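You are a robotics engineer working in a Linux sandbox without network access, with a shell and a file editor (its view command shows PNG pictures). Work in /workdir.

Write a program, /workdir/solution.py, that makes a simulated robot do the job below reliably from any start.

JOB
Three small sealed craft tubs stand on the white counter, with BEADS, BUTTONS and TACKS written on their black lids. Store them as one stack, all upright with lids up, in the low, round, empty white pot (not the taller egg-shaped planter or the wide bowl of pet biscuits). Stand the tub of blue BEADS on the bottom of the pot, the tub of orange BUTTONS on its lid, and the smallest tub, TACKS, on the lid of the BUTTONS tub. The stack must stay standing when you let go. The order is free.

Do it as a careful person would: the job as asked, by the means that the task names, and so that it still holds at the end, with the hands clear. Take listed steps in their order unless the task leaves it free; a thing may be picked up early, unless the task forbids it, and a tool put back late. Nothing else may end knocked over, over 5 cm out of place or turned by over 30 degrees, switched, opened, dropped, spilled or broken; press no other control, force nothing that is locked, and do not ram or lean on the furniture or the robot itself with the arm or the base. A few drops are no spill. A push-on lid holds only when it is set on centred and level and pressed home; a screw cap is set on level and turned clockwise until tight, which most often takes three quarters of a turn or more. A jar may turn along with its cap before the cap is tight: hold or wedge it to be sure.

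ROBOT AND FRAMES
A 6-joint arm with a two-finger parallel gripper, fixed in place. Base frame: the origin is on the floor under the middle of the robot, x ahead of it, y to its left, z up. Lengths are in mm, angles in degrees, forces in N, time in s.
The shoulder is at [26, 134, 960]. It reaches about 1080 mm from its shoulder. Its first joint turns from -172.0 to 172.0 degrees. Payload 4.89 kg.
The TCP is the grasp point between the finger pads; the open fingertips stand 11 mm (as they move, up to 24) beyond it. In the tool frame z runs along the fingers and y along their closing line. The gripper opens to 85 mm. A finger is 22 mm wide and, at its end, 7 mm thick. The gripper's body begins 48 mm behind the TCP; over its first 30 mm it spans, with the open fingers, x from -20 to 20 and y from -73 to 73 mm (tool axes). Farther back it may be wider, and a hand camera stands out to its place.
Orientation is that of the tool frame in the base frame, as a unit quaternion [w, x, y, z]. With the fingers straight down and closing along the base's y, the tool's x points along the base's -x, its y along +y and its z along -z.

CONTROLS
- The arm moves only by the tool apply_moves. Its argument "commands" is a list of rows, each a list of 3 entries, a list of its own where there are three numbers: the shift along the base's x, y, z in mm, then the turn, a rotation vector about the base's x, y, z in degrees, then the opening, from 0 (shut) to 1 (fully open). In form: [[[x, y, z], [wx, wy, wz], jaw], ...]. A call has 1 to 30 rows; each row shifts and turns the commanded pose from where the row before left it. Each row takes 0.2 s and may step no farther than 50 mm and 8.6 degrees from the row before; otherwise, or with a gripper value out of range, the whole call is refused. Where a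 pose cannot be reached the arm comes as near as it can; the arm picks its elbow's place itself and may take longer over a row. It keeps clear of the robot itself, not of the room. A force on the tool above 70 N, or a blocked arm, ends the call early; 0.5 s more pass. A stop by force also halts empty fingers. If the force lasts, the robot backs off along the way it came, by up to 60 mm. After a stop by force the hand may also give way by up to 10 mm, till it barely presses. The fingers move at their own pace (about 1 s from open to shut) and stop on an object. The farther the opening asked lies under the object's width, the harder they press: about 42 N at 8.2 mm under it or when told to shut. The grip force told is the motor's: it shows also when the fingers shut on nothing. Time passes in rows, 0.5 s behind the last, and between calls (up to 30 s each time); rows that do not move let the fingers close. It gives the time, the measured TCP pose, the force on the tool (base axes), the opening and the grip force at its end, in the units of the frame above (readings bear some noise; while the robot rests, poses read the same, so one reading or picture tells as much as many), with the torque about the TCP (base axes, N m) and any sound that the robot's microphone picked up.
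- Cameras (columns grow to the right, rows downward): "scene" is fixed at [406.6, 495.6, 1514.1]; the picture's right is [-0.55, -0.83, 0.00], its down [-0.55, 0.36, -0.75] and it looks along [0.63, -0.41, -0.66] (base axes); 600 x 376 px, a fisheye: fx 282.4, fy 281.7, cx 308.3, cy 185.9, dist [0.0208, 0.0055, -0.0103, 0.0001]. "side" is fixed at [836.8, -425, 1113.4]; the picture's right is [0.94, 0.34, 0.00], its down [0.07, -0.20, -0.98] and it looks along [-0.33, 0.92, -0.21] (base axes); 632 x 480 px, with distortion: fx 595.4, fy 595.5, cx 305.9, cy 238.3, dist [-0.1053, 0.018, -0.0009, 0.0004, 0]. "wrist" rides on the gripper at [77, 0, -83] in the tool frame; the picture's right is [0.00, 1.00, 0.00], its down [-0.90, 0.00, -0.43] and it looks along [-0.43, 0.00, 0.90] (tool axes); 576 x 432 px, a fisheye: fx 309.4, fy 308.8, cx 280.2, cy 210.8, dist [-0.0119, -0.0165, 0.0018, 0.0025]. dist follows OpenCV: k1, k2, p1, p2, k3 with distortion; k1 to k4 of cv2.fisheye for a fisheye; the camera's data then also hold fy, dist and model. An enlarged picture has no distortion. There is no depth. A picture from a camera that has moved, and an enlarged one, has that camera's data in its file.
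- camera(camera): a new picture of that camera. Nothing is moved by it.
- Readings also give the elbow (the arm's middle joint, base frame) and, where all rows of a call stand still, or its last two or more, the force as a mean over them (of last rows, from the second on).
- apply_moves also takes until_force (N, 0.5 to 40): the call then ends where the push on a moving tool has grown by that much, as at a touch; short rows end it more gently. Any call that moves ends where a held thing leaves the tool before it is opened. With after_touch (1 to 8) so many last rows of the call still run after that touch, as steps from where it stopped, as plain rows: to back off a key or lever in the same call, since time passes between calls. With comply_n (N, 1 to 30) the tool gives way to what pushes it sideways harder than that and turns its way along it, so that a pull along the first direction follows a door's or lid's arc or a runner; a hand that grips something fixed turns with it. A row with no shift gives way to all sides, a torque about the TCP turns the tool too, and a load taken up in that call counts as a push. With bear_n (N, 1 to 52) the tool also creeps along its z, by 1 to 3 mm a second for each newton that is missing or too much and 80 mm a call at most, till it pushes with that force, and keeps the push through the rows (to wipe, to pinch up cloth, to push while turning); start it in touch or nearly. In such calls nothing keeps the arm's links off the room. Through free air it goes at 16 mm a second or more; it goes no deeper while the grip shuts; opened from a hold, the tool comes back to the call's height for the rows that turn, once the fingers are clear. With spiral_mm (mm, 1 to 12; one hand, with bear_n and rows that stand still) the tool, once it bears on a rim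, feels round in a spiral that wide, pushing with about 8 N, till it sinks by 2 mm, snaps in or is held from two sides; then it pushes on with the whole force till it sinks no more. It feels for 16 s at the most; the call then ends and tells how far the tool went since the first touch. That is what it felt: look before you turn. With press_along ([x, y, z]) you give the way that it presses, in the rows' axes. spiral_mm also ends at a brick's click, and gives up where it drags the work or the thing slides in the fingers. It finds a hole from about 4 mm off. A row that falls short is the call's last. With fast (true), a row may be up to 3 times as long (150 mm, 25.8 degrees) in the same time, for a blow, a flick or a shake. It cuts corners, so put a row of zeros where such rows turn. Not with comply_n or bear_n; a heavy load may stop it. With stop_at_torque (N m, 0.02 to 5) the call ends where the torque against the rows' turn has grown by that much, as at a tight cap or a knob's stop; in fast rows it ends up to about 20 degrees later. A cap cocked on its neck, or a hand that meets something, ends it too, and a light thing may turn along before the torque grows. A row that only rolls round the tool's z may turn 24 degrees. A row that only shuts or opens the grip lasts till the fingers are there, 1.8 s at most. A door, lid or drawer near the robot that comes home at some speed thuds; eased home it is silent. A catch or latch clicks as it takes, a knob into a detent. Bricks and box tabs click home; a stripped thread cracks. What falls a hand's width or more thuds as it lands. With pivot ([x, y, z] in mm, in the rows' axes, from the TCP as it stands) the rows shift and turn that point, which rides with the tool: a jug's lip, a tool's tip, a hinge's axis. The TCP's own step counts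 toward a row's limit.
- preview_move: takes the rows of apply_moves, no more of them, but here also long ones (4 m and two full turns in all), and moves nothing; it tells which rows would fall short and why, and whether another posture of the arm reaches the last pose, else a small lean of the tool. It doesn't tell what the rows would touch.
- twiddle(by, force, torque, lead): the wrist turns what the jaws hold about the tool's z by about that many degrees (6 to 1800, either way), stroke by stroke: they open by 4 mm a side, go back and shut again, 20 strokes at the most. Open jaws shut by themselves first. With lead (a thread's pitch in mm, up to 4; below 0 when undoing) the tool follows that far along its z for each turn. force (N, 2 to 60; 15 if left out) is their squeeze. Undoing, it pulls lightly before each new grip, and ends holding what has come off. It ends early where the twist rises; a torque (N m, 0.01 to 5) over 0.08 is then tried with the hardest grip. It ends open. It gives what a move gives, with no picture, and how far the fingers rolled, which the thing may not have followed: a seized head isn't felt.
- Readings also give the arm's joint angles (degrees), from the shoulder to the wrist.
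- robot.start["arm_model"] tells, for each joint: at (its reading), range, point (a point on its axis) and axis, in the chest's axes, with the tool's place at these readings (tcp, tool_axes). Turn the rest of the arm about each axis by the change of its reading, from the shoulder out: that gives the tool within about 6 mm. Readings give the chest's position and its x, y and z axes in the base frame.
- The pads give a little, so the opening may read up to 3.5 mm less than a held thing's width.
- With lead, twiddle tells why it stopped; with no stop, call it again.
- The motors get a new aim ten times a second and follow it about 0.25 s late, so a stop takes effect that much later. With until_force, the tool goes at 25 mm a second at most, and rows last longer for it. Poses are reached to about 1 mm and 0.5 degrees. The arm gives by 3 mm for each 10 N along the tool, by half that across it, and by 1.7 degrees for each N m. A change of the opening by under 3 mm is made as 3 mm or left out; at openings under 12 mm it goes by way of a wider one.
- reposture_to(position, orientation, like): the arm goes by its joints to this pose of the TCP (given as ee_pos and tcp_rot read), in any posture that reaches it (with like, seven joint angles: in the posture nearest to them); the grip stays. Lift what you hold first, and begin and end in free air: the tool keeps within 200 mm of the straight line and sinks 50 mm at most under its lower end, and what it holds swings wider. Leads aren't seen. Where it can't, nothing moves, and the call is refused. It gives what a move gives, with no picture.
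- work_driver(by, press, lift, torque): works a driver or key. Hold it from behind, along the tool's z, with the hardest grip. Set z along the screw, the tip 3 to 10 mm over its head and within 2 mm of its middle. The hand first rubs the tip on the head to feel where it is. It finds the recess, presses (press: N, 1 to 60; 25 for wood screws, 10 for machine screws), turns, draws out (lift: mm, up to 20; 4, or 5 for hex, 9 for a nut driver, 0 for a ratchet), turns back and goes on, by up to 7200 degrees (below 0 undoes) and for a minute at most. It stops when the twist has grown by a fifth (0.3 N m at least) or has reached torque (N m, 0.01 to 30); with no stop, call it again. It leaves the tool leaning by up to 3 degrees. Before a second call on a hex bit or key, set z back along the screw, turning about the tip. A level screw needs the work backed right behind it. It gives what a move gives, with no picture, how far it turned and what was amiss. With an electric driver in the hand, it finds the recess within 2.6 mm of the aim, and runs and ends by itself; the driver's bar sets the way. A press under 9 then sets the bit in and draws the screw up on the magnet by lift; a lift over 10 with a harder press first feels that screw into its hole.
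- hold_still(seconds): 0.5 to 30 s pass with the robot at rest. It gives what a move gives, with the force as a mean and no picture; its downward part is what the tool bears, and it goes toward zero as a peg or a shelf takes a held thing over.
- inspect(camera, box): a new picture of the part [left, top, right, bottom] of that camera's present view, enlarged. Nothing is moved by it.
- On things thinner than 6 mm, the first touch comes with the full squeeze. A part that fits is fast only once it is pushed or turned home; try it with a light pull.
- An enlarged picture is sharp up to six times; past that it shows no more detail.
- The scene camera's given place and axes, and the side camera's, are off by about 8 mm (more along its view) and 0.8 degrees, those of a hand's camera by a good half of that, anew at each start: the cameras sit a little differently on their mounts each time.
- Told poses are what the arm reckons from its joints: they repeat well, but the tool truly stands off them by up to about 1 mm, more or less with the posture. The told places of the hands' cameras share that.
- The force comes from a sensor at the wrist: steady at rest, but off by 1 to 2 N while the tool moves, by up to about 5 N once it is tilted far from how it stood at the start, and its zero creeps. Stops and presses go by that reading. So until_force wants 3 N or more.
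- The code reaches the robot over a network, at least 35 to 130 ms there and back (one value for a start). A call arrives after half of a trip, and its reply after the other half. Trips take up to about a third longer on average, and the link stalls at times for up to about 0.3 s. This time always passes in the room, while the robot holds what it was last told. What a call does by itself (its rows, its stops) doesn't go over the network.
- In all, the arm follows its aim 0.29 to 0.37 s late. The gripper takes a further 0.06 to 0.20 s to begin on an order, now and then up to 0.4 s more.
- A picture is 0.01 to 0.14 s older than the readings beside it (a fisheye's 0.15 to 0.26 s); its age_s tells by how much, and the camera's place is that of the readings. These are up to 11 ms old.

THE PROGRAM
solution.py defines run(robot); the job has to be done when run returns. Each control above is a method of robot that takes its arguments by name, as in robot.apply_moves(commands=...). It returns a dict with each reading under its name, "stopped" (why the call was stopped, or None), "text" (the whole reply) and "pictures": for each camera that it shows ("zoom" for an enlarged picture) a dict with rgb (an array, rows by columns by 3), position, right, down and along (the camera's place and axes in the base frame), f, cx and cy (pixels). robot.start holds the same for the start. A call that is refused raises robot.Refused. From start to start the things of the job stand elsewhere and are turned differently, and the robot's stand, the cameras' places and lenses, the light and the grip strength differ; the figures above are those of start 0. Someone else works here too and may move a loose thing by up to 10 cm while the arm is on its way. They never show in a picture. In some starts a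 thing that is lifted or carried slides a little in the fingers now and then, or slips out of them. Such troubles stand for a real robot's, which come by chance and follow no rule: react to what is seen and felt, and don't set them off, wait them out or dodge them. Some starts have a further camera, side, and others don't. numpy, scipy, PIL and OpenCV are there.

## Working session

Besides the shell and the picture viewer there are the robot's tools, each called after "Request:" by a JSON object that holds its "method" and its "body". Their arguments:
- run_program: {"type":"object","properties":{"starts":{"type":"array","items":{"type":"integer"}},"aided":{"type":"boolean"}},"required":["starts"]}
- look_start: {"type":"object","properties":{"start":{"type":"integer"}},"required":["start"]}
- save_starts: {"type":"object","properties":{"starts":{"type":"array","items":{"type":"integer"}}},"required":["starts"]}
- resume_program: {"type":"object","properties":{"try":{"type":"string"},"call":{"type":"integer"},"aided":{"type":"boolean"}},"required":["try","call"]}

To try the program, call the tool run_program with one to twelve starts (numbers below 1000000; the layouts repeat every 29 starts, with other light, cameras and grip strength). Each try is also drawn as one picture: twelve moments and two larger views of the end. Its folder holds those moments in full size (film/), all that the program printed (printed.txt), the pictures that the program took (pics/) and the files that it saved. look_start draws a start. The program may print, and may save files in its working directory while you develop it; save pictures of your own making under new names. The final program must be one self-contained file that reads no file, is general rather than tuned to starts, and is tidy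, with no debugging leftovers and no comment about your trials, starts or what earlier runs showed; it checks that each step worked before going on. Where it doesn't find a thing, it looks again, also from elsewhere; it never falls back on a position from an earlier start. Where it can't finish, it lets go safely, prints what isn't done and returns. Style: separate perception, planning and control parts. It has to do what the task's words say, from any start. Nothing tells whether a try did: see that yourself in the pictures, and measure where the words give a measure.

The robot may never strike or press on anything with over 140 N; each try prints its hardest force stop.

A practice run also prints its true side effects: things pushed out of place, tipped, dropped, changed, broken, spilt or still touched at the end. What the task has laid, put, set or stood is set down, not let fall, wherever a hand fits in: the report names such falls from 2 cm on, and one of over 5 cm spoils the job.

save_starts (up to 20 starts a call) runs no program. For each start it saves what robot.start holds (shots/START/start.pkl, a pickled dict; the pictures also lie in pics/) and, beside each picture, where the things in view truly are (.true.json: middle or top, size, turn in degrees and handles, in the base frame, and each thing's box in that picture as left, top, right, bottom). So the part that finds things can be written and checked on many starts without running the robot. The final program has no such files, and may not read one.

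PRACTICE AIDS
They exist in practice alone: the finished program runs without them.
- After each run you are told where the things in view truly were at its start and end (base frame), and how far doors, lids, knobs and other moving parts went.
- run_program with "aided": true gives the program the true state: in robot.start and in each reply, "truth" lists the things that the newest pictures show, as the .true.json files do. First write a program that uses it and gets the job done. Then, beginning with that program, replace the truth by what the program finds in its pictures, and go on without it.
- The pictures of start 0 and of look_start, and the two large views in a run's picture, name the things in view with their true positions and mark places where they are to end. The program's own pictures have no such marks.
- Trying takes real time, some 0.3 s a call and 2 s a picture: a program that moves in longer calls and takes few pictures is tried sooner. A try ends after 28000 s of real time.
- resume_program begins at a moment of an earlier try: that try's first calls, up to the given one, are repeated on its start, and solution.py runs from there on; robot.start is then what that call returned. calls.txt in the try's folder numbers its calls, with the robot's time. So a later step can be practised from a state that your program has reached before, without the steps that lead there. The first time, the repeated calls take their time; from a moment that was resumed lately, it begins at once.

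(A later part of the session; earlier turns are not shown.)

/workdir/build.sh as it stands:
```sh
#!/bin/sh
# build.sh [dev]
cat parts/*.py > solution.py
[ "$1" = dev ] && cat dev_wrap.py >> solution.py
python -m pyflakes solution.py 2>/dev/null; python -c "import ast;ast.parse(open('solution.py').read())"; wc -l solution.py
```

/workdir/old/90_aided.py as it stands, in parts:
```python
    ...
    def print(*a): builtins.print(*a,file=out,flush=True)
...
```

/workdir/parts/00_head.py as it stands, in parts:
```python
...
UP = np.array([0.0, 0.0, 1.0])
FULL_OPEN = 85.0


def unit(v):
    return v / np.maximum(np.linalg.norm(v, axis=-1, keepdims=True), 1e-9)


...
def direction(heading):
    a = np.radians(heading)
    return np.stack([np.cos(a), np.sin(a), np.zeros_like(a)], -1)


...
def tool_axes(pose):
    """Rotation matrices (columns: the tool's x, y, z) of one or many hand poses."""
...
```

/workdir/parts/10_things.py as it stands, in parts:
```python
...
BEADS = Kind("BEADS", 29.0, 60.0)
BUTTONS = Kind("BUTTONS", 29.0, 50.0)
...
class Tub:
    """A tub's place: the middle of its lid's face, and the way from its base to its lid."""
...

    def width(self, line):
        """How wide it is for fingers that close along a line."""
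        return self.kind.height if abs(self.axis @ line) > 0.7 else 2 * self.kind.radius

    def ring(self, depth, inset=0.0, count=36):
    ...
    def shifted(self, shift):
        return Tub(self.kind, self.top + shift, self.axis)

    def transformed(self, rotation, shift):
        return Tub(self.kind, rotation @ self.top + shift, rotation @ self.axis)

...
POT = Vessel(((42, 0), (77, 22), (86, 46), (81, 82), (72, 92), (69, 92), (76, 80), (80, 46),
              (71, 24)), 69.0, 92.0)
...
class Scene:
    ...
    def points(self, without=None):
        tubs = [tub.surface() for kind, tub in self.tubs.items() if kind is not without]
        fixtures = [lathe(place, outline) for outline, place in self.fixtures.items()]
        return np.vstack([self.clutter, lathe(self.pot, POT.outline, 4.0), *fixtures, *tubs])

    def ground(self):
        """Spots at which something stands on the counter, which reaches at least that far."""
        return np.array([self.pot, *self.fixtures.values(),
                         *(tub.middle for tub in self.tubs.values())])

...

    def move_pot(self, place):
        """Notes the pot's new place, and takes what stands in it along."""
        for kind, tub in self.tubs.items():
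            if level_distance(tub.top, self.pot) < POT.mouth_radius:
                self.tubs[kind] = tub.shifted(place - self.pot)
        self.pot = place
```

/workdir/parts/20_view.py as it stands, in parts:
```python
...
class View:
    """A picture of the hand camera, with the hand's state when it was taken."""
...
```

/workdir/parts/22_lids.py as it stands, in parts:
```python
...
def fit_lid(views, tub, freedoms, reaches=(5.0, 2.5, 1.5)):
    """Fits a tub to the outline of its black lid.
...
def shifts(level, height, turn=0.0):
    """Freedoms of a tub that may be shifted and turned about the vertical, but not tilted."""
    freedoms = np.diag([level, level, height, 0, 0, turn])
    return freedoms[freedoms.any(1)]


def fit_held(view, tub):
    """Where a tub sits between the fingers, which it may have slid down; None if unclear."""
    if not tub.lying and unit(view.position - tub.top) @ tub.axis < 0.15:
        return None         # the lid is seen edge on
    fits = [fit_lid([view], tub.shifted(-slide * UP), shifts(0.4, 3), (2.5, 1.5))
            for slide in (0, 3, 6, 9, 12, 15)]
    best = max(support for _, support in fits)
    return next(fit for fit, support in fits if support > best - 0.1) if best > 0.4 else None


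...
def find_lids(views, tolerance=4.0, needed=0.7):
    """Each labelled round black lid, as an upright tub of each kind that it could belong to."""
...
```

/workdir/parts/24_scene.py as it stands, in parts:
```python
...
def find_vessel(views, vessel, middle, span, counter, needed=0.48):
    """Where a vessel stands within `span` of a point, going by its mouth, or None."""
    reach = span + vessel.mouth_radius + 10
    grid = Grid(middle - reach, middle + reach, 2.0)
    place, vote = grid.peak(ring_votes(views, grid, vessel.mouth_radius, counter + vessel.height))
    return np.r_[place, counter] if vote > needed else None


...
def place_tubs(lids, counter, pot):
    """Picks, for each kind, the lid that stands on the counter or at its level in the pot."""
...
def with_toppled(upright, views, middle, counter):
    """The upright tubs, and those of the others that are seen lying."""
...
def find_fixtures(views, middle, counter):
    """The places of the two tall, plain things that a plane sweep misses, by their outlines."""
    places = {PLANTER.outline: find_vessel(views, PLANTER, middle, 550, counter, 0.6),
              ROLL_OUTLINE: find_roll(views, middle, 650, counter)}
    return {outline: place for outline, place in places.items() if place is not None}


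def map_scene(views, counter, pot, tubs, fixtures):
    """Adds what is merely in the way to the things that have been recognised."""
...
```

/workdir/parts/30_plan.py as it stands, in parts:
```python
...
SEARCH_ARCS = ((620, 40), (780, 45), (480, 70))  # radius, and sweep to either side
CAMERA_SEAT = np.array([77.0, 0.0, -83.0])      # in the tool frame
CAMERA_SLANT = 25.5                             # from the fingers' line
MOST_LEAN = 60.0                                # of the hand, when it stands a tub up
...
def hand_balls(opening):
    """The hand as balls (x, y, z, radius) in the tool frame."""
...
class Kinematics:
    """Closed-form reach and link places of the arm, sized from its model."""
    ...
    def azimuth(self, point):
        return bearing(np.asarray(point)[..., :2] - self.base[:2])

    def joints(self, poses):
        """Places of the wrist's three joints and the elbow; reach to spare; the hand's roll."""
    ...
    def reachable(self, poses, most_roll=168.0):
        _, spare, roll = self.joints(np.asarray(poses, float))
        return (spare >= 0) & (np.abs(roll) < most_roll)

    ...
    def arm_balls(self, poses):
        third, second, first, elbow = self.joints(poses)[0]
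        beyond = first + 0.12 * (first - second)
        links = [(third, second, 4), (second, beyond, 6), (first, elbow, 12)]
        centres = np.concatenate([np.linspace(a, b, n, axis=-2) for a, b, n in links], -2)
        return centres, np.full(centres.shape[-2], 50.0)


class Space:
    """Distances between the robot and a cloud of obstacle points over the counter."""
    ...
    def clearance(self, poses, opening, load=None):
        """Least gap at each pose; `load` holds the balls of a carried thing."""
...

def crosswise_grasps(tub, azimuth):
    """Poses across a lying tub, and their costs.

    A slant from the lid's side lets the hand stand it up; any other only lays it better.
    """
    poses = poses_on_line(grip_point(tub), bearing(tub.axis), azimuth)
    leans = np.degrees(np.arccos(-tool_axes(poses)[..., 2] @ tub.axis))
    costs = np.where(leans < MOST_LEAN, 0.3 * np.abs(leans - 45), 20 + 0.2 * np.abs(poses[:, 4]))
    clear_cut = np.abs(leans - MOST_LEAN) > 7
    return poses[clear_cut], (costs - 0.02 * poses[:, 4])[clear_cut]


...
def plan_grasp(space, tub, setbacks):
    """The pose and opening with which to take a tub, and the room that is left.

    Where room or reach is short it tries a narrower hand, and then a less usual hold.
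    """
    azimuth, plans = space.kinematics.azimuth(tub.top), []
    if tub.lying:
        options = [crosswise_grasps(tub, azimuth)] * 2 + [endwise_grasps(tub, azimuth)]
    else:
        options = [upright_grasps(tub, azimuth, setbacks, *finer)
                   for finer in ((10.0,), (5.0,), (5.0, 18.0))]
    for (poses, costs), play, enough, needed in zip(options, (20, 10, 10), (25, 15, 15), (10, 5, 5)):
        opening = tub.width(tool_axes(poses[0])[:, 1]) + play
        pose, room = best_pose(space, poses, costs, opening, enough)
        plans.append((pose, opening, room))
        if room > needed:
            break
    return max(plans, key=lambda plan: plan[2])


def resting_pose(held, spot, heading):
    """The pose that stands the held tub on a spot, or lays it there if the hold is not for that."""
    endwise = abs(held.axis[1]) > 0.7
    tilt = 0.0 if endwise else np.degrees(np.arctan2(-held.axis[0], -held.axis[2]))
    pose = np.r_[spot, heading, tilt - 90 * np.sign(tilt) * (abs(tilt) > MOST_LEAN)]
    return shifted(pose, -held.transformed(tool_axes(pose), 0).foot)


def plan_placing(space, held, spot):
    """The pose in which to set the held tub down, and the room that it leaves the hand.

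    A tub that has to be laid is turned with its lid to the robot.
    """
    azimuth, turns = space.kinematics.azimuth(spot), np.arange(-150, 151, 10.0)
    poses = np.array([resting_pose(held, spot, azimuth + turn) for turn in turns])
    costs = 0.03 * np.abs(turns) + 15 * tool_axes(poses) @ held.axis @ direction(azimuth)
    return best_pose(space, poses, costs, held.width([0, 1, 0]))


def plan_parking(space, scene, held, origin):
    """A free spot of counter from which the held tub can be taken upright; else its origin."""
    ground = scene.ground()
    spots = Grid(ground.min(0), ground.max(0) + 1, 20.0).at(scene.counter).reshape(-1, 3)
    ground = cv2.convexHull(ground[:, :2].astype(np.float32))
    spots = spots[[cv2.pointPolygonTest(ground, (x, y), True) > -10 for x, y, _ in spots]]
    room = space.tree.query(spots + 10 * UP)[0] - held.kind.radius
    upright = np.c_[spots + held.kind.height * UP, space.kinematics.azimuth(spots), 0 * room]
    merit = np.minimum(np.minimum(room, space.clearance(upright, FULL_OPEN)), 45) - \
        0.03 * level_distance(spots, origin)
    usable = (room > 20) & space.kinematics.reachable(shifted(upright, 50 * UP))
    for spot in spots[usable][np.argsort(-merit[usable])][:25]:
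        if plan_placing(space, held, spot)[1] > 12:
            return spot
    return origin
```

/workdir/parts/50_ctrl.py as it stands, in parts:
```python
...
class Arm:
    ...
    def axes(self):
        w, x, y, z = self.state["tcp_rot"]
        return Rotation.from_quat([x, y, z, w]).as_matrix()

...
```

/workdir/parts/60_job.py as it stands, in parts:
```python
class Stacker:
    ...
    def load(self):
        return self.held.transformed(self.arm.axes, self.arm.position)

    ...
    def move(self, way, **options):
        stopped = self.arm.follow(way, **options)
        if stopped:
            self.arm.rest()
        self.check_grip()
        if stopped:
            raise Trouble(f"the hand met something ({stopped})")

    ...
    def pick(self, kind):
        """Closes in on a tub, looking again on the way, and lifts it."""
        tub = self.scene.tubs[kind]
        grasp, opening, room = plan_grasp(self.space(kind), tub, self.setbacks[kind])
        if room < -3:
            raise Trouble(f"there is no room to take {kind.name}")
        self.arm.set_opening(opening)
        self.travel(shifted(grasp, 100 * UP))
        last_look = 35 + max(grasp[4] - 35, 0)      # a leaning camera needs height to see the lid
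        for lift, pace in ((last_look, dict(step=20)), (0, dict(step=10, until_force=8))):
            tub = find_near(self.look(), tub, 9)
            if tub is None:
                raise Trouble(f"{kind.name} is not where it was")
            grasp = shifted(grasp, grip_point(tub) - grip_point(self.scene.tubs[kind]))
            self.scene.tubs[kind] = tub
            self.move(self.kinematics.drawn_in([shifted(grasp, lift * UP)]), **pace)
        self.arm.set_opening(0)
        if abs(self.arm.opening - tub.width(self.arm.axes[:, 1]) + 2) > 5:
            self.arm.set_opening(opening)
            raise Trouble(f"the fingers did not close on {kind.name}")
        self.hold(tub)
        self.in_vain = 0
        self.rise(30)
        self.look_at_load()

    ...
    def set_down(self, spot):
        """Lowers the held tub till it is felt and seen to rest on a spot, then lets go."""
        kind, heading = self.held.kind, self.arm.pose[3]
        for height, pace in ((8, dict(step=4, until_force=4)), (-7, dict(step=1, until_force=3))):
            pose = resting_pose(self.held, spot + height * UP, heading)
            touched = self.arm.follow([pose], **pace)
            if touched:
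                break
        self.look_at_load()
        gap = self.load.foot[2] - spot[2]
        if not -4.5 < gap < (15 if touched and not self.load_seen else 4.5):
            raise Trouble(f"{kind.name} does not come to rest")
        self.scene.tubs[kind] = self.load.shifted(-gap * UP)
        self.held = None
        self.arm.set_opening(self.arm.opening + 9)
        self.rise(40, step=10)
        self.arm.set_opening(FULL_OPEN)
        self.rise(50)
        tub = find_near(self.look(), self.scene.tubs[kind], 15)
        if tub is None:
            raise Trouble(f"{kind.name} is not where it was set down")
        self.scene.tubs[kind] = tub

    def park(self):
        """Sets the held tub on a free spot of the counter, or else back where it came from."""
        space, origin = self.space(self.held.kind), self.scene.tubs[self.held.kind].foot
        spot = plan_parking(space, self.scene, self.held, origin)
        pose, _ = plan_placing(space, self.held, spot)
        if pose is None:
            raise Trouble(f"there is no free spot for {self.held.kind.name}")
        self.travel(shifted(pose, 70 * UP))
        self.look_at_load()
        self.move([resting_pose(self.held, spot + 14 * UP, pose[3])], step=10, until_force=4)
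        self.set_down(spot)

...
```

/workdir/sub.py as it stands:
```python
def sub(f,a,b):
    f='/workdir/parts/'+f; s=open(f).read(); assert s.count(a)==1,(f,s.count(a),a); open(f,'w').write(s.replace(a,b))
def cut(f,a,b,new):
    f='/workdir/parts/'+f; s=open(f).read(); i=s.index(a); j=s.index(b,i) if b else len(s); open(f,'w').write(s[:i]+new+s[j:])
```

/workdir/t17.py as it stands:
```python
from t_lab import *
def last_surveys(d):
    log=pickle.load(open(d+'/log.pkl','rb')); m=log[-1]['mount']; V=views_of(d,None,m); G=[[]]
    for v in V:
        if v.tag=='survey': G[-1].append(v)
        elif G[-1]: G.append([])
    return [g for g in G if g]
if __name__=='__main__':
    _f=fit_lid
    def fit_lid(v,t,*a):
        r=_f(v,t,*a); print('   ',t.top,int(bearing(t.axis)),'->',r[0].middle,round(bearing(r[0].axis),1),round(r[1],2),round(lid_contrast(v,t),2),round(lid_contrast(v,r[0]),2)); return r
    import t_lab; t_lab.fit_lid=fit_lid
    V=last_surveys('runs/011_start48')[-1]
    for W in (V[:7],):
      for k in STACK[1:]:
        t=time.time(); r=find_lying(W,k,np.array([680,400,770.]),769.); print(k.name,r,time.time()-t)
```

View /workdir/runs/019_start108/film.png

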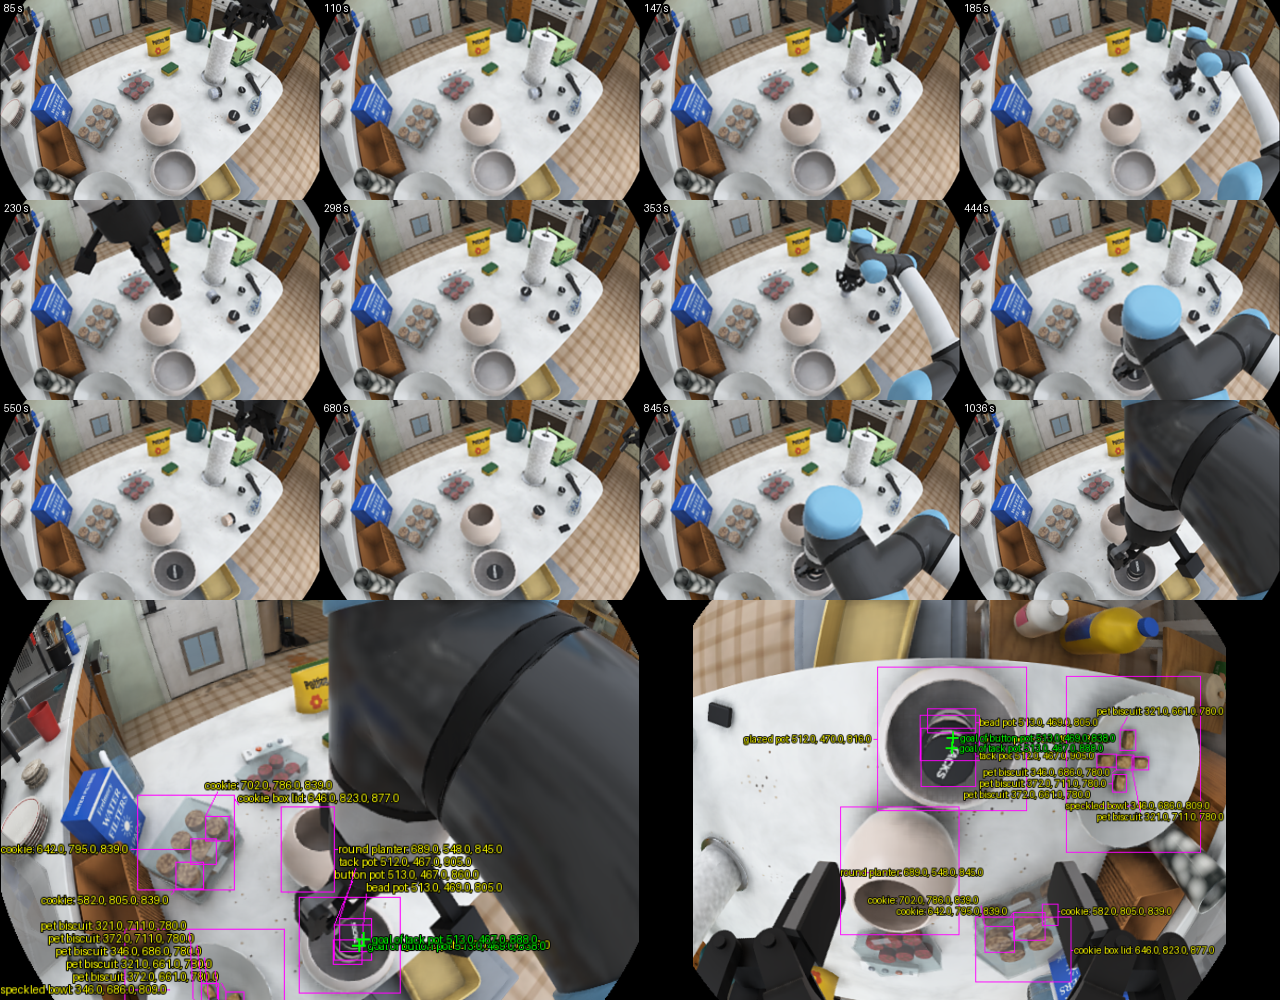

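```bash
cd /workdir
for d in runs/0*; do n=$(grep -c "slipped" $d/printed.txt 2>/dev/null); [ "$n" != "0" ] && [ -n "$n" ] && echo -n "$(basename $d):$n "; done; echo; ls -d runs/0* | wc -l; ls -d runs/00[89]* runs/01* | wc -l; sed -n '/603.6 park/,$p' runs/019_start108/detail.txt | grep "!! [ap]\|find_lying\|plan_grasp" | cut -c1-150; cat ml.py; python ml.py runs/019_start108 3 0.75 13 14 15 19 31 78
```

```text
008_start3:2 009_start38:3 009_start39:1 009_start40:1 009_start50:1 010_start38:1 010_start39:1 010_start43:1 010_start44:1 010_start47:1 011_start43:1 011_start48:2 011_start54:1 011_start57:1 012_start48:4 013_start1:2 015_start18:1 015_start3:1 015_start5:1 016_start108:1 019_start108:9 
92
65
 628.3    plan_grasp -> ([ 782.4  251.   801.1 -129.4    0. ], 78.00, 42.64)
 648.5 !! park Trouble('BUTTONS slipped out of the fingers') [ 782.5  253.   873.1 -106.4   -0.2] 0.0
 680.9    plan_grasp -> ([818.1 298.4 814.  -28.5   0. ], 78.00, 29.66)
 714.4 !! aim Trouble('BUTTONS slipped out of the fingers') [811.8 303.6 950.5 -26.5   0.6] 0.0
 746.3    plan_grasp -> ([823.8 301.9 813.7 141.6   0. ], 78.00, 42.57)
 775.1 !! pick Trouble('BUTTONS slipped out of the fingers') [823.2 300.8 844.  141.8  -0.3] 0.0
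 808.5    plan_grasp -> ([826.4 305.9 813.5 -98.2   0. ], 78.00, 60.00)
 866.4    plan_grasp -> ([985.2 145.7 803.9 -21.1   6. ], 66.00, 8.89)
 896.2 !! aim Trouble('TACKS slipped out of the fingers') [562.  432.6 958.7  38.6   5.9] 0.0
 929.7    find_lying -> TAC[698.  362.4 791. ]ax[-0.82, 0.57, 0.0]
 929.7    plan_grasp -> ([704.6 357.9 800.  145.4 -39. ], 66.00, 18.24)
 986.3    plan_grasp -> ([735.1 341.1 803.5  26.8   0. ], 66.00, 47.31)
import sys,pickle,cv2,numpy as np
# ml.py rundir ncols scale idx...
log=pickle.load(open(sys.argv[1]+'/log.pkl','rb')); n=int(sys.argv[2]); sc=float(sys.argv[3])
idx=[int(a) for a in sys.argv[4:]] or range(len(log))
ims=[]
for i in idx:
    im=cv2.resize(log[i]['pic']['rgb'][:,:,::-1].copy(),None,fx=sc,fy=sc,interpolation=cv2.INTER_AREA); cv2.putText(im,f"{i} {log[i]['tag']}",(5,20),0,.6,(0,0,255),2); ims.append(im)
while len(ims)%n: ims.append(np.zeros_like(ims[0]))
cv2.imwrite('pics/m.png',np.vstack([np.hstack(ims[i:i+n]) for i in range(0,len(ims),n)]))
```

View /workdir/pics/m.png

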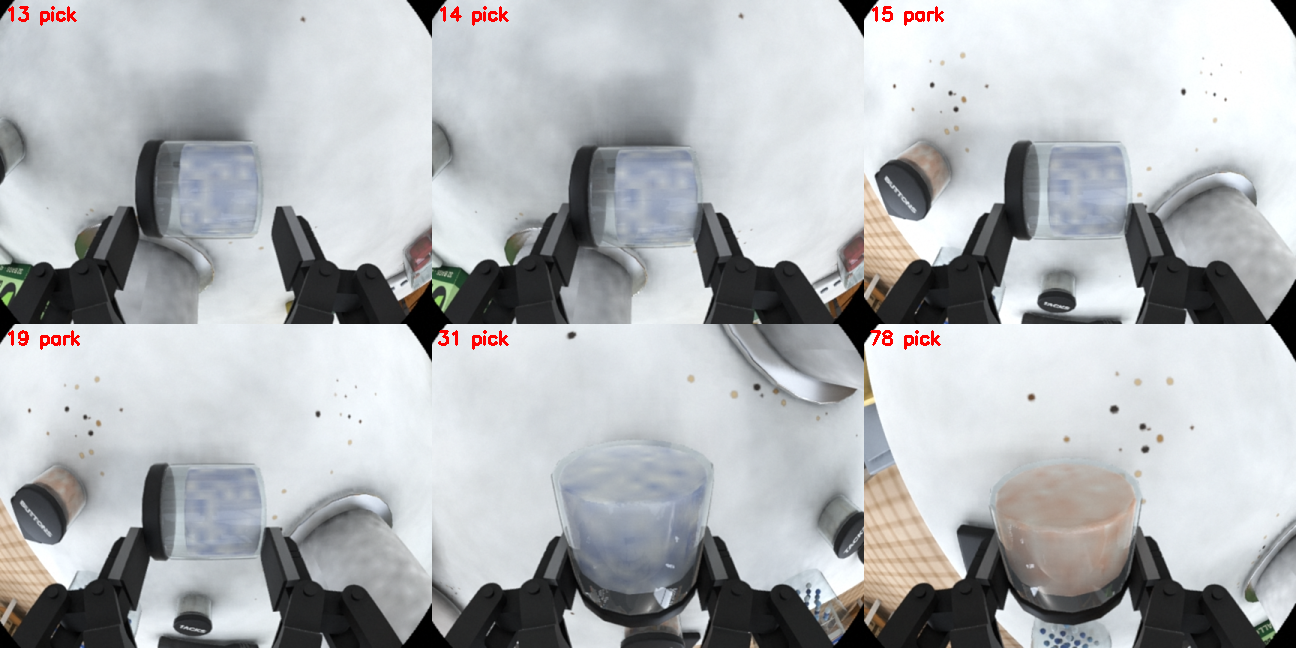

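```bash
cd /workdir && cat t13.py; cat > t29.py <<'E'
from t17 import *
K=Kinematics(pickle.load(open('shots/21/start.pkl','rb')))
d='runs/019_start108'
G=last_surveys(d); print([(g[0].i,len(g)) for g in G])
def scene(V):
    lids=find_lids(V); c=769.7; f=np.array([800,330,770.]); pot=find_vessel(V,POT,f,550,c); tubs=with_toppled(place_tubs(lids,c,pot),V,f,c)
    return map_scene(V,c,pot,tubs,find_fixtures(V,f,c))
for g,kind in ((1,BEADS),(5,BUTTONS)):
    S=scene(G[g]); t=S.tubs[kind]; print(t)
    if kind is BUTTONS: t=Tub(kind,np.r_[777,245,798.],direction(-129.4))
    sp=Space(K,S.points(kind),S.counter); poses,costs=crosswise_grasps(t,K.azimuth(t.top))
    for p,c in zip(poses,costs):
        if c<19:
            balls=hand_balls(78); hand=(tool_axes(p)@balls[:,:3].T).T+p[:3]; arm,ar=K.arm_balls(p[None]); allb=np.vstack([hand,arm[0]]); dd,ii=sp.tree.query(allb); gg=dd-np.r_[balls[:,3],ar]; k=gg.argmin()
            print(p,round(c,1),K.reachable(p),K.joints(p)[2].round(),sp.clearance(p,78),k,len(balls),gg[k].round(),sp.tree.data[ii[k]])
E
python t29.py
```

```text
from t_lab import *
import collections
def cases(runs):
    for d in runs:
        log=pickle.load(open(d+'/log.pkl','rb')); 
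        for i,e in enumerate(log):
            if e['mount'] is None or e['tag']=='survey': continue
            v=None
            for t in e['truth']:
                if t['name'] in TUBS and t['tilt']<3:
                    k=TUBS[t['name']]; tub=Tub(k,np.array(t['centre'])+[0,0,k.height/2])
                    loc=e['R'].T@(tub.top-e['p'])
                    if level_distance(tub.top,e['p'])<25 and -15<e['p'][2]-tub.top[2]<(25 if e['width']<60 else 130):
                        if e['width']>60 and any(u['name'] in TUBS and level_distance(u['centre'],tub.top)<20 and u['centre'][2]>tub.top[2] for u in e['truth']): continue
                        yield d[5:],i,View(e['pic'],e['p'],e['R'],e['width'],e['mount']),tub
if __name__=='__main__':
  rng=np.random.default_rng(0); R=collections.defaultdict(list); bad=0
  for d,i,v,t in cases(sum([sorted(glob.glob('runs/'+a+'_*')) for a in sys.argv[1:]],[])):
    tilt=np.degrees(np.arctan2(-v.tool[2,0],-v.tool[2,2]))
    if v.opening<60:
        if v.opening<30: continue
        s0=rng.choice([0,0,5,9]); r=fit_held(v,t.shifted(np.r_[rng.normal(0,.7,2),s0])); key='held'
        f=r[0] if isinstance(r,tuple) else r
    else:
        if v.tcp[2]-t.top[2]<15: continue
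        f=find_near(v,t.shifted(rng.normal(0,1.2,3)),9); key='near'; s0=0
    e=None if f is None else f.top-t.top
    if e is not None: R[key].append(e)
    if e is None or np.abs(e).max()>3.5:
        bad+=1
        if bad<25: print(d,i,key,t.kind.name,'tilt %.0f'%tilt,'slide',s0,e)
  for k,x in R.items(): x=np.array(x); print(k,len(x),'mean',x.mean(0),'sd',x.std(0),'max',np.abs(x).max(0))
  print('bad',bad)
[(0, 12), (22, 7), (32, 7), (42, 7), (59, 7), (69, 7), (85, 7), (95, 7), (104, 7), (121, 7)]
Tub(kind=Kind(name='BEADS', radius=29.0, height=60.0), top=array([890.1, 301.8, 797.4]), axis=array([-0.8, -0.6,  0. ]))
[ 896.6  306.4  800.4 -144.9  -48. ] 1.9 True 161.0 [-24.4] 93 88 -24.0 [705.3 158.9 889.7]
[ 896.6  306.4  800.4 -144.9  -45. ] 0.9 True 160.0 [-26.6] 93 88 -27.0 [705.3 158.9 905.7]
[ 896.6  306.4  800.4 -144.9  -42. ] 1.7 True 159.0 [-32.2] 94 88 -32.0 [708.3 152.9 921.7]
[ 896.6  306.4  800.4 -144.9  -39. ] 2.6 True 158.0 [-39.3] 94 88 -39.0 [708.3 152.9 929.7]
[896.6 306.4 800.4  35.1  39. ] 1.0 True -22.0 [-39.3] 94 88 -39.0 [708.3 152.9 929.7]
[896.6 306.4 800.4  35.1  42. ] 0.1 True -21.0 [-32.2] 94 88 -32.0 [708.3 152.9 921.7]
[896.6 306.4 800.4  35.1  45. ] -0.9 True -20.0 [-26.6] 93 88 -27.0 [705.3 158.9 905.7]
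[896.6 306.4 800.4  35.1  48. ] -0.1 True -19.0 [-24.4] 93 88 -24.0 [705.3 158.9 889.7]
[896.6 306.4 800.4  35.1  51. ] 0.8 True -18.0 [-22.1] 93 88 -22.0 [705.3 158.9 881.7]
[896.6 306.4 800.4  35.1  54. ] 1.6 True -17.0 [-19.7] 93 88 -20.0 [705.3 158.9 865.7]
[896.6 306.4 800.4  35.1  57. ] 2.5 True -16.0 [-20.9] 89 88 -21.0 [711.3 158.9 905.7]
Tub(kind=Kind(name='BUTTONS', radius=29.0, height=50.0), top=array([794.2, 229.6, 796.9]), axis=array([ 0.5, -0.9,  0. ]))
[ 782.1  251.2  801.  -129.4  -48. ] 1.9 True 145.0 [-37.4] 1 88 -37.0 [714.3 161.8 897.7]
[ 782.1  251.2  801.  -129.4  -45. ] 0.9 True 143.0 [-41.8] 2 88 -42.0 [705.3 158.8 921.7]
[ 782.1  251.2  801.  -129.4  -42. ] 1.7 True 142.0 [-41.] 2 88 -41.0 [708.3 161.8 929.7]
[ 782.1  251.2  801.  -129.4  -39. ] 2.6 True 140.0 [-35.8] 2 88 -36.0 [714.3 161.8 937.7]
[782.1 251.2 801.   50.6  39. ] 1.0 True -40.0 [-35.8] 2 88 -36.0 [714.3 161.8 937.7]
[782.1 251.2 801.   50.6  42. ] 0.1 True -38.0 [-41.] 2 88 -41.0 [708.3 161.8 929.7]
[782.1 251.2 801.   50.6  45. ] -0.9 True -37.0 [-41.8] 2 88 -42.0 [705.3 158.8 921.7]
[782.1 251.2 801.   50.6  48. ] -0.1 True -35.0 [-37.4] 1 88 -37.0 [714.3 161.8 897.7]
[782.1 251.2 801.   50.6  51. ] 0.8 True -33.0 [-38.9] 1 88 -39.0 [708.3 161.8 889.7]
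[782.1 251.2 801.   50.6  54. ] 1.6 True -31.0 [-40.] 1 88 -40.0 [705.3 158.8 889.7]
[782.1 251.2 801.   50.6  57. ] 2.5 True -29.0 [-40.] 1 88 -40.0 [705.3 158.8 881.7]
```

```bash
cd /workdir && python t13.py 010 011 | tail -12 && python - <<'E'
from sub import *
sub('22_lids.py','for slide in (0, 3, 6, 9, 12, 15)]','for slide in range(0, 40 if tub.lying else 22, 3)]')
sub('30_plan.py','''def crosswise_grasps(''','''def lean(poses, tub):
    """The angle between the fingers and the way from a tub's lid to its base."""
    return np.degrees(np.arccos(np.clip(-tool_axes(poses)[..., 2] @ tub.axis, -1, 1)))


def crosswise_grasps(''')
sub('30_plan.py','''    leans = np.degrees(np.arccos(-tool_axes(poses)[..., 2] @ tub.axis))
''','''    leans = lean(poses, tub)
''')
cut('30_plan.py','def plan_parking','    ground = scene.ground()','''def can_stand_up(space, tub):
    """Whether a tub stands, or can be taken so that it will."""
    if not tub.lying:
        return True
    grasp, _, room = plan_grasp(space, tub, 0)
    return room > 15 and lean(grasp, tub) < MOST_LEAN


def plan_parking(space, scene, held, origin):
    """A free spot of counter from which the held tub can be taken upright; else its origin."""
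''')
cut('30_plan.py','    for spot in spots[usable]','    return origin','''    for spot in spots[usable][np.argsort(-merit[usable])]:
        pose, room = plan_placing(space, held, spot)
        if room > 12 and can_stand_up(space, held.transformed(tool_axes(pose), pose[:3])):
            return spot
''')
sub('60_job.py','''        self.move([resting_pose(self.held, spot + 14 * UP, pose[3])], step=10, until_force=4)
''','')
sub('60_job.py','''        if not -4.5 < gap < (15 if touched and not self.load_seen else 4.5):
            raise''','''        if gap < -4.5 or (gap > 4.5 and (self.load_seen or not touched)):
            self.scene.note_obstacle(self.load.foot)
            raise''')
sub('10_things.py','''    def move_pot(''','''    def note_obstacle(self, point):
        self.clutter = np.vstack([self.clutter, point])

    def move_pot(''')
E
python t13.py 010 011 | tail -12; cat > t30.py <<'E'
from t_lab import *
log=pickle.load(open('runs/019_start108/log.pkl','rb'))
def V(i): e=log[i]; return View(e['pic'],e['p'],e['R'],e['width'],e['mount'])
t=Tub(BEADS,np.array([952.,281.5,796.7+30]),unit(np.array([.4,-.92,0])))
v=V(14); r=fit_held(v,t); print(r)
for s in range(0,40,3): f=fit_lid([v],t.shifted(-s*UP),shifts(.4,3),(2.5,1.5)); print(s,f[0].top,round(f[1],2))
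h=(r or t).transformed(v.tool.T,-v.tool.T@v.tcp)
for i in range(15,22):
    v=V(i); r=fit_held(v,h.transformed(v.tool,v.tcp)); print(i,r and r.middle,[x['centre'] for x in log[i]['truth'] if x['name']=='bead pot'])
    if r: h=r.transformed(v.tool.T,-v.tool.T@v.tcp)
E
python t30.py
```

```text
010_start39 16 held BEADS tilt 21 slide 9 [ 3.6  0.  -1.5]
010_start44 14 held BEADS tilt -3 slide 9 [-4.7 -1.5 -4.3]
010_start45 17 held BEADS tilt 0 slide 5 [-1.2  0.3  4.7]
011_start46 23 held BEADS tilt 0 slide 9 [-2.2 -1.4  6.4]
near 186 mean [-0.1  0.7 -0.1] sd [0.9 1.  0.8] max [2.8 2.8 2.1]
held 215 mean [ 0.2  1.1 -0.4] sd [1.2 0.9 0.9] max [4.7 3.3 6.4]
bad 4
010_start39 16 held BEADS tilt 21 slide 9 [ 3.6  0.  -1.5]
010_start44 14 held BEADS tilt -3 slide 9 [-4.7 -1.5 -4.3]
010_start45 17 held BEADS tilt 0 slide 5 [-1.2  0.3  4.7]
011_start46 23 held BEADS tilt 0 slide 9 [-2.2 -1.4  6.4]
near 186 mean [-0.1  0.7 -0.1] sd [0.9 1.  0.8] max [2.8 2.8 2.1]
held 215 mean [ 0.2  1.1 -0.4] sd [1.2 0.9 0.9] max [4.7 3.3 6.4]
bad 4
Tub(kind=Kind(name='BEADS', radius=29.0, height=60.0), top=array([953. , 283.4, 797. ]), axis=array([ 0.4, -0.9,  0. ]))
0 [952.  281.5 826.7] 0.0
3 [952.  281.5 823.7] 0.0
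6 [952.  281.5 820.7] 0.0
9 [952.  281.5 817.7] 0.0
12 [952.  281.5 814.7] 0.0
15 [952.  281.5 811.7] 0.0
18 [952.  281.5 808.7] 0.0
21 [952.  281.5 805.7] 0.0
24 [952.  281.5 802.7] 0.0
27 [953.  283.4 797. ] 0.95
30 [953.1 283.3 796.9] 0.95
33 [951.8 282.  790.7] 0.5
36 [951.4 282.1 791. ] 0.62
39 [951.7 282.  790.7] 0.5
15 [913.1 307.6 830. ] [[912.0, 308.0, 831.0]]
16 [913.2 308.3 831.4] [[912.0, 308.0, 832.0]]
17 [913.5 307.5 831.2] [[912.0, 307.0, 832.0]]
18 [913.3 307.8 831.5] [[912.0, 307.0, 832.0]]
19 [914.3 307.9 827.4] [[913.0, 307.0, 828.0]]
20 [912.8 309.  828.3] [[911.0, 308.0, 828.0]]
21 [913.7 308.5 829.1] [[912.0, 307.0, 829.0]]
```

```bash
cd /workdir && diff -r old/parts_016 parts | grep -c '^[<>]' && grep -n "note_obstacle\|can_stand_up\|most_roll\|range(0, 40" parts/*.py && awk 'length>100{print FILENAME": "FNR}' parts/*.py; ./build.sh dev
```

```text
97
parts/10_things.py:136:    def note_obstacle(self, point):
parts/22_lids.py:87:            for slide in range(0, 40 if tub.lying else 22, 3)]
parts/30_plan.py:78:    def reachable(self, poses, most_roll=168.0):
parts/30_plan.py:80:        return (spare >= 0) & (np.abs(roll) < most_roll)
parts/30_plan.py:138:    for height in max(start[2], goal[2]) + np.arange(0, 400, 25):
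parts/30_plan.py:142:        if not kinematics.reachable(way[1:], most_roll=173.0).all():
parts/30_plan.py:267:def can_stand_up(space, tub):
parts/30_plan.py:288:        if room > 12 and can_stand_up(space, held.transformed(tool_axes(pose), pose[:3])):
parts/60_job.py:198:            self.scene.note_obstacle(self.load.foot)
parts/30_plan.py: 239
1454 solution.py
```

Request:
{"method": "resume_program", "body": {"try": "016_start108", "call": 56, "aided": true}}

```text
start 108: the program ran to its end; ended at 534 s after 280 calls; force stops 0; side effects: none; picture: runs/020_start108/film.png
truly, at the start (base frame, mm): bead pot middle [926.0, 367.0, 800.0], turned 102.0 degrees; glazed pot top [512.0, 470.0, 775.0], turned -45.0 degrees; button pot middle [799.0, 222.0, 795.0], turned -26.0 degrees; tack pot middle [985.0, 144.0, 790.0], turned 6.0 degrees; key fob middle [757.0, 156.0, 776.0], turned -65.0 degrees; bag of glass beads middle [884.0, 85.0, 820.0], turned -25.0 degrees
truly, at the end (base frame, mm): bead pot middle [513.0, 469.0, 805.0], turned 57.0 degrees; button pot middle [512.0, 468.0, 860.0], turned 3.0 degrees; tack pot middle [512.0, 468.0, 905.0], turned 78.0 degrees; glazed pot middle [512.0, 470.0, 816.0], turned -45.0 degrees; round planter middle [689.0, 548.0, 845.0], turned -45.0 degrees; pet biscuit middle [372.0, 661.0, 780.0], turned -45.0 degrees; speckled bowl middle [346.0, 686.0, 809.0], turned -45.0 degrees; pet biscuit middle [321.0, 661.0, 780.0], turned -135.0 degrees; pet biscuit middle [346.0, 686.0, 780.0], turned -45.0 degrees; pet biscuit middle [372.0, 711.0, 780.0], turned 45.0 degrees; cookie middle [582.0, 805.0, 839.0], turned -45.0 degrees; cookie middle [642.0, 795.0, 839.0], turned 55.0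 degrees; cookie box lid middle [646.0, 823.0, 877.0], turned to -0.0 degrees (shut 0.0, open 110.0); pet biscuit middle [321.0, 711.0, 780.0], turned 135.0 degrees; cookie middle [702.0, 786.0, 839.0], turned 155.0 degrees
truly, parts that move: cookie box lid turns from 0 (shut) to 110 (open) degrees: -0 at the start, -0 to -0 on the way, -0 at the end; litter bin lid turns from 0 (shut) to 80 (open) degrees: -0 at the start, -0 to -0 on the way, -0 at the end; litter bin clasp turns from 0 (shut) to 80 (open) degrees: -0 at the start, -0 to -0 on the way, -0 at the end
Trying again: BEADS does not come to rest.
Trying again: BEADS does not come to rest.
Trying again: BEADS does not come to rest.
Trying again: BUTTONS slipped out of the fingers.
BEADS, BUTTONS and TACKS stand as one stack in the pot.
```

```bash
cd /workdir && grep -v "find_vessel\|find_roll\|place_tubs\|find_lids\|!! store\|store (" runs/020_start108/detail.txt | cut -c1-170 | head -75
```

```text
  86.0 survey ()
 135.4    calibrate_mount -> [ 4.4 -3.7 10.5 -0.  -0.1  0.3]
 135.4    counter_height -> 769.89
 135.4    find_lying -> BEA[952.4 280.9 796.3]ax[0.4, -0.92, 0.0]
 135.4 pick (BEADS)
 135.4    plan_grasp -> ([940.4 308.4 799.3  23.8   6. ], 70.00, 35.85)
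 159.3  look12 [938.2 308.2 899.2  23.7   6.3] w 70.5 F [0.3, 0.9, 0.8] bea[939. 307. 798.]t90 but[799. 222. 795.] tac[985. 144. 790.]
 159.3    find_near -> BEA[951.5 281.8 798.6]ax[0.39, -0.92, 0.0]
 162.4  look13 [938.7 309.6 835.9  23.7   6. ] w 70.5 F [0.4, 0.8, 0.4] bea[939. 307. 798.]t90 but[799. 222. 795.] tac[985. 144. 790.]
 162.4    find_near -> BEA[952.3 281.6 797. ]ax[0.38, -0.92, 0.0]
 170.8  look14 [940.4 309.  830.2  23.7   5.6] w 59.9 F [-0.2, 0.7, -1.1] bea[938. 308. 827.]t90 but[799. 222. 795.] tac[985. 144. 790.]
 170.8    fit_held -> None
 170.8 park ()
 170.8    plan_placing -> ([913.2 305.1 801.8 -60.3   0. ], 36.72)
 170.8    plan_grasp -> ([ 894.3  294.9  801.1 -151.4  -39. ], 78.00, 10.64)
 170.8    plan_placing -> ([913.2 285.1 801.8 -61.5   0. ], 36.72)
 170.8    plan_grasp -> ([ 894.   275.3  801.1 -152.6  -39. ], 78.00, 10.81)
 170.8    plan_placing -> ([893.2 305.1 801.8 -59.9   0. ], 34.56)
 170.8    plan_grasp -> ([ 874.3  294.8  801.1 -151.   -39. ], 78.00, 10.71)
 170.8    plan_placing -> ([893.2 325.1 801.8 -58.7   0. ], 36.72)
 170.8    plan_grasp -> ([ 874.6  314.4  801.1 -149.8  -39. ], 78.00, 13.88)
 170.8    plan_placing -> ([913.2 265.1 801.8 -62.7   0. ], 31.64)
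 170.8    plan_grasp -> ([ 893.8  255.7  801.1 -153.8  -39. ], 78.00, 10.64)
 170.8    plan_placing -> ([893.1 285.3 801.8 -81.1   0. ], 27.09)
 170.8    plan_grasp -> ([871.8 282.5 801.1   7.8  39. ], 78.00, 14.38)
 170.8    plan_placing -> ([893.2 345.1 801.8 -57.5   0. ], 36.72)
 170.8    plan_grasp -> ([ 874.8  334.   801.1 -148.6  -39. ], 78.00, 24.74)
 170.8    plan_parking -> [893.6 345.5 769.9]
 170.8    plan_placing -> ([893.2 345.1 801.8 -57.5   0. ], 36.72)
 176.9  look15 [893.1 345.5 871.6 -57.2   0.1] w 59.9 F [0.4, 0.5, -1.1] bea[892. 347. 869.]t90 but[799. 222. 795.] tac[985. 144. 790.]
 176.9    fit_held -> None
 176.9 set_down ([893.6 345.5 769.9])
 185.7  look16 [893.5 345.5 801.6 -57.2   0. ] w 59.9 F [0.0, 0.6, 0.7] bea[892. 347. 799.]t90 but[799. 222. 795.] tac[985. 144. 790.]
 185.7    fit_held -> BEA[867.9 330.1 783.7]ax[-0.85, -0.52, 0.01]
 185.7 !! set_down Trouble('BEADS does not come to rest') [893.5 345.5 801.6 -57.2   0. ] 59.9
 185.7 !! park Trouble('BEADS does not come to rest') [893.5 345.5 801.6 -57.2   0. ] 59.9
 185.7 park ()
 185.7    plan_placing -> ([913.6 265.  816.1 -62.7   0. ], 39.55)
 185.7    plan_grasp -> ([ 893.8  255.7  801.1 -153.8  -39. ], 78.00, 10.64)
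 185.7    plan_placing -> ([893.6 265.  816.1 -62.3   0. ], 27.68)
 185.7    plan_grasp -> ([ 873.9  255.6  801.1 -153.4  -39. ], 78.00, 10.63)
 185.7    plan_placing -> ([913.6 245.  816.1 -64.    0. ], 36.19)
 185.7    plan_grasp -> ([ 893.6  236.2  801.1 -155.1  -39. ], 78.00, 10.65)
 185.7    plan_placing -> ([853.6 405.  816.1 -52.9   0. ], 54.67)
 185.7    plan_grasp -> ([835.8 392.5 801.1  36.   45. ], 78.00, 42.38)
 185.7    plan_parking -> [853.6 405.5 769.9]
 185.7    plan_placing -> ([853.6 405.  816.1 -52.9   0. ], 54.67)
 190.0  look17 [853.5 405.1 885.6 -53.3   0. ] w 59.9 F [0.3, 0.5, -0.8] bea[852. 407. 883.]t90 but[799. 222. 795.] tac[985. 144. 790.] gla[512. 470. 816.]
 190.0    fit_held -> None
 190.0 set_down ([853.6 405.5 769.9])
 199.9  look18 [853.4 405.2 809.9 -53.3  -0.4] w 59.9 F [-0.2, 0.6, -0.6] bea[852. 407. 807.]t90 but[799. 222. 795.] tac[985. 144. 790.]
 199.9    fit_held -> BEA[829.5 388.3 792. ]ax[-0.81, -0.58, 0.01]
 199.9 !! set_down Trouble('BEADS does not come to rest') [853.4 405.2 809.9 -53.3  -0.4] 59.9
 199.9 !! park Trouble('BEADS does not come to rest') [853.4 405.2 809.9 -53.3  -0.4] 59.9
 199.9 park ()
 199.9    plan_placing -> ([912.9 265.2 816.  -62.7   0. ], 39.04)
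 199.9    plan_grasp -> ([ 893.8  255.7  801.1 -153.8  -39. ], 78.00, 10.64)
 199.9    plan_placing -> ([892.9 265.2 816.  -62.3   0. ], 27.31)
 199.9    plan_grasp -> ([ 873.9  255.6  801.1 -153.4  -39. ], 78.00, 10.63)
 199.9    plan_placing -> ([912.9 245.2 816.  -64.    0. ], 35.64)
 199.9    plan_grasp -> ([ 893.6  236.2  801.1 -155.1  -39. ], 78.00, 10.65)
 199.9    plan_placing -> ([813.  345.1 816.  -55.4   0. ], 48.94)
 199.9    plan_grasp -> ([ 795.2  333.3  801.1 -146.5    0. ], 78.00, 26.82)
 199.9    plan_placing -> ([793.  365.1 816.  -53.5   0. ], 46.54)
 199.9    plan_grasp -> ([775.6 352.7 801.1  35.4  39. ], 78.00, 23.04)
 199.9    plan_parking -> [793.6 365.5 769.9]
 199.9    plan_placing -> ([793.  365.1 816.  -53.5   0. ], 46.54)
 204.1  look19 [792.6 364.9 885.4 -53.3   0.2] w 59.9 F [0.0, 0.6, -0.9] bea[791. 367. 882.]t90 but[799. 222. 795.] tac[985. 144. 790.] gla[512. 470. 816.]
 204.1    fit_held -> None
 204.1 set_down ([793.6 365.5 769.9])
 213.8  look20 [792.5 364.7 809.1 -53.3   0.2] w 59.9 F [0.1, 0.7, -0.3] bea[791. 367. 806.]t90 but[799. 222. 795.] tac[985. 144. 790.] gla[512. 470. 816.]
 213.8    fit_held -> None
 213.8 !! set_down Trouble('BEADS does not come to rest') [792.5 364.7 809.1 -53.3   0.2] 59.9
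 213.8 !! park Trouble('BEADS does not come to rest') [792.5 364.7 809.1 -53.3   0.2] 59.9
 213.8 park ()
```

```bash
cd /workdir && python - <<'E'
from sub import *
sub('22_lids.py','for slide in range(0, 40 if tub.lying else 22, 3)]','for slide in range(0, 22, 3)]')
sub('22_lids.py','''        return None         # the lid is seen edge on
''','''        return None         # the lid is seen edge on
    if tub.endwise(view.tool[:, 1]):
        return None         # a finger covers the lid
''')
sub('10_things.py','''    def width(self, line):
        """How wide it is for fingers that close along a line."""
        return self.kind.height if abs(self.axis @ line) > 0.7 else 2 * self.kind.radius
''','''    def endwise(self, line):
        """Whether fingers that close along a line meet its lid and its base."""
        return abs(self.axis @ line) > 0.7

    def width(self, line):
        return self.kind.height if self.endwise(line) else 2 * self.kind.radius
''')
sub('30_plan.py','''    endwise = abs(held.axis[1]) > 0.7
    tilt = 0.0 if endwise else np.degrees(np.arctan2(-held.axis[0], -held.axis[2]))
''','''    tilt = 0 if held.endwise(CLOSING_LINE) else np.degrees(np.arctan2(-held.axis[0], -held.axis[2]))
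''')
sub('30_plan.py','held.width([0, 1, 0])','held.width(CLOSING_LINE)')
sub('30_plan.py','''CAMERA_SEAT = np.array([77.0, 0.0, -83.0])      # in the tool frame
''','''CLOSING_LINE = np.array([0.0, 1.0, 0.0])        # of the fingers, in the tool frame
CAMERA_SEAT = np.array([77.0, 0.0, -83.0])      # in the tool frame
''')
sub('30_plan.py','''    for (poses, costs), play, enough, needed in zip(options, (20, 10, 10), (25, 15, 15), (10, 5, 5)):
        opening = tub.width(tool_axes(poses[0])[:, 1]) + play
''','''    for (poses, costs), play, enough in zip(options, (20, 10, 10), (25, 15, 15)):
        opening = tub.width(tool_axes(poses[0]) @ CLOSING_LINE) + play
''')
sub('30_plan.py','        if room > needed:\n','        if room > play / 2:\n')
sub('60_job.py','tub.width(self.arm.axes[:, 1])','tub.width(self.arm.axes @ CLOSING_LINE)')
sub('22_lids.py','tub.endwise(view.tool[:, 1])','tub.endwise(view.tool @ CLOSING_LINE)')
sub('30_plan.py','''CLOSING_LINE = np.array([0.0, 1.0, 0.0])        # of the fingers, in the tool frame
''','')
sub('00_head.py','''FULL_OPEN = 85.0
''','''CLOSING_LINE = np.array([0.0, 1.0, 0.0])    # of the fingers, in the tool frame
FULL_OPEN = 85.0
''')
E
awk 'length>100{print FILENAME": "FNR}' parts/*.py; ./build.sh dev
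```

```text
1459 solution.py
```

Request:
{"method": "resume_program", "body": {"try": "016_start108", "call": 56, "aided": true}}

```text
start 108: the program ran to its end; ended at 627 s after 339 calls; force stops 0; side effects: none; picture: runs/021_start108/film.png
truly, at the start (base frame, mm): bead pot middle [926.0, 367.0, 800.0], turned 102.0 degrees; glazed pot top [512.0, 470.0, 775.0], turned -45.0 degrees; button pot middle [799.0, 222.0, 795.0], turned -26.0 degrees; tack pot middle [985.0, 144.0, 790.0], turned 6.0 degrees; key fob middle [757.0, 156.0, 776.0], turned -65.0 degrees; bag of glass beads middle [884.0, 85.0, 820.0], turned -25.0 degrees
truly, at the end (base frame, mm): bead pot middle [513.0, 469.0, 805.0], turned -55.0 degrees; button pot middle [513.0, 468.0, 860.0], turned 10.0 degrees; tack pot middle [512.0, 467.0, 905.0], turned 81.0 degrees; glazed pot middle [512.0, 470.0, 816.0], turned -45.0 degrees; round planter middle [689.0, 548.0, 845.0], turned -45.0 degrees; pet biscuit middle [372.0, 661.0, 780.0], turned -45.0 degrees; speckled bowl middle [346.0, 686.0, 809.0], turned -45.0 degrees; pet biscuit middle [321.0, 661.0, 780.0], turned -135.0 degrees; pet biscuit middle [346.0, 686.0, 780.0], turned -45.0 degrees; pet biscuit middle [372.0, 711.0, 780.0], turned 45.0 degrees; cookie middle [582.0, 805.0, 839.0], turned -45.0 degrees; cookie middle [642.0, 795.0, 839.0], turned 55.0 degrees; cookie box lid middle [646.0, 823.0, 877.0], turned to -0.0 degrees (shut 0.0, open 110.0); pet biscuit middle [321.0, 711.0, 780.0], turned 135.0 degrees
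truly, parts that move: cookie box lid turns from 0 (shut) to 110 (open) degrees: -0 at the start, -0 to -0 on the way, -0 at the end; litter bin lid turns from 0 (shut) to 80 (open) degrees: -0 at the start, -0 to -0 on the way, -0 at the end
Trying again: BEADS is not where it was.
Trying again: BUTTONS slipped out of the fingers.
Trying again: TACKS slipped out of the fingers.
BEADS, BUTTONS and TACKS stand as one stack in the pot.
```

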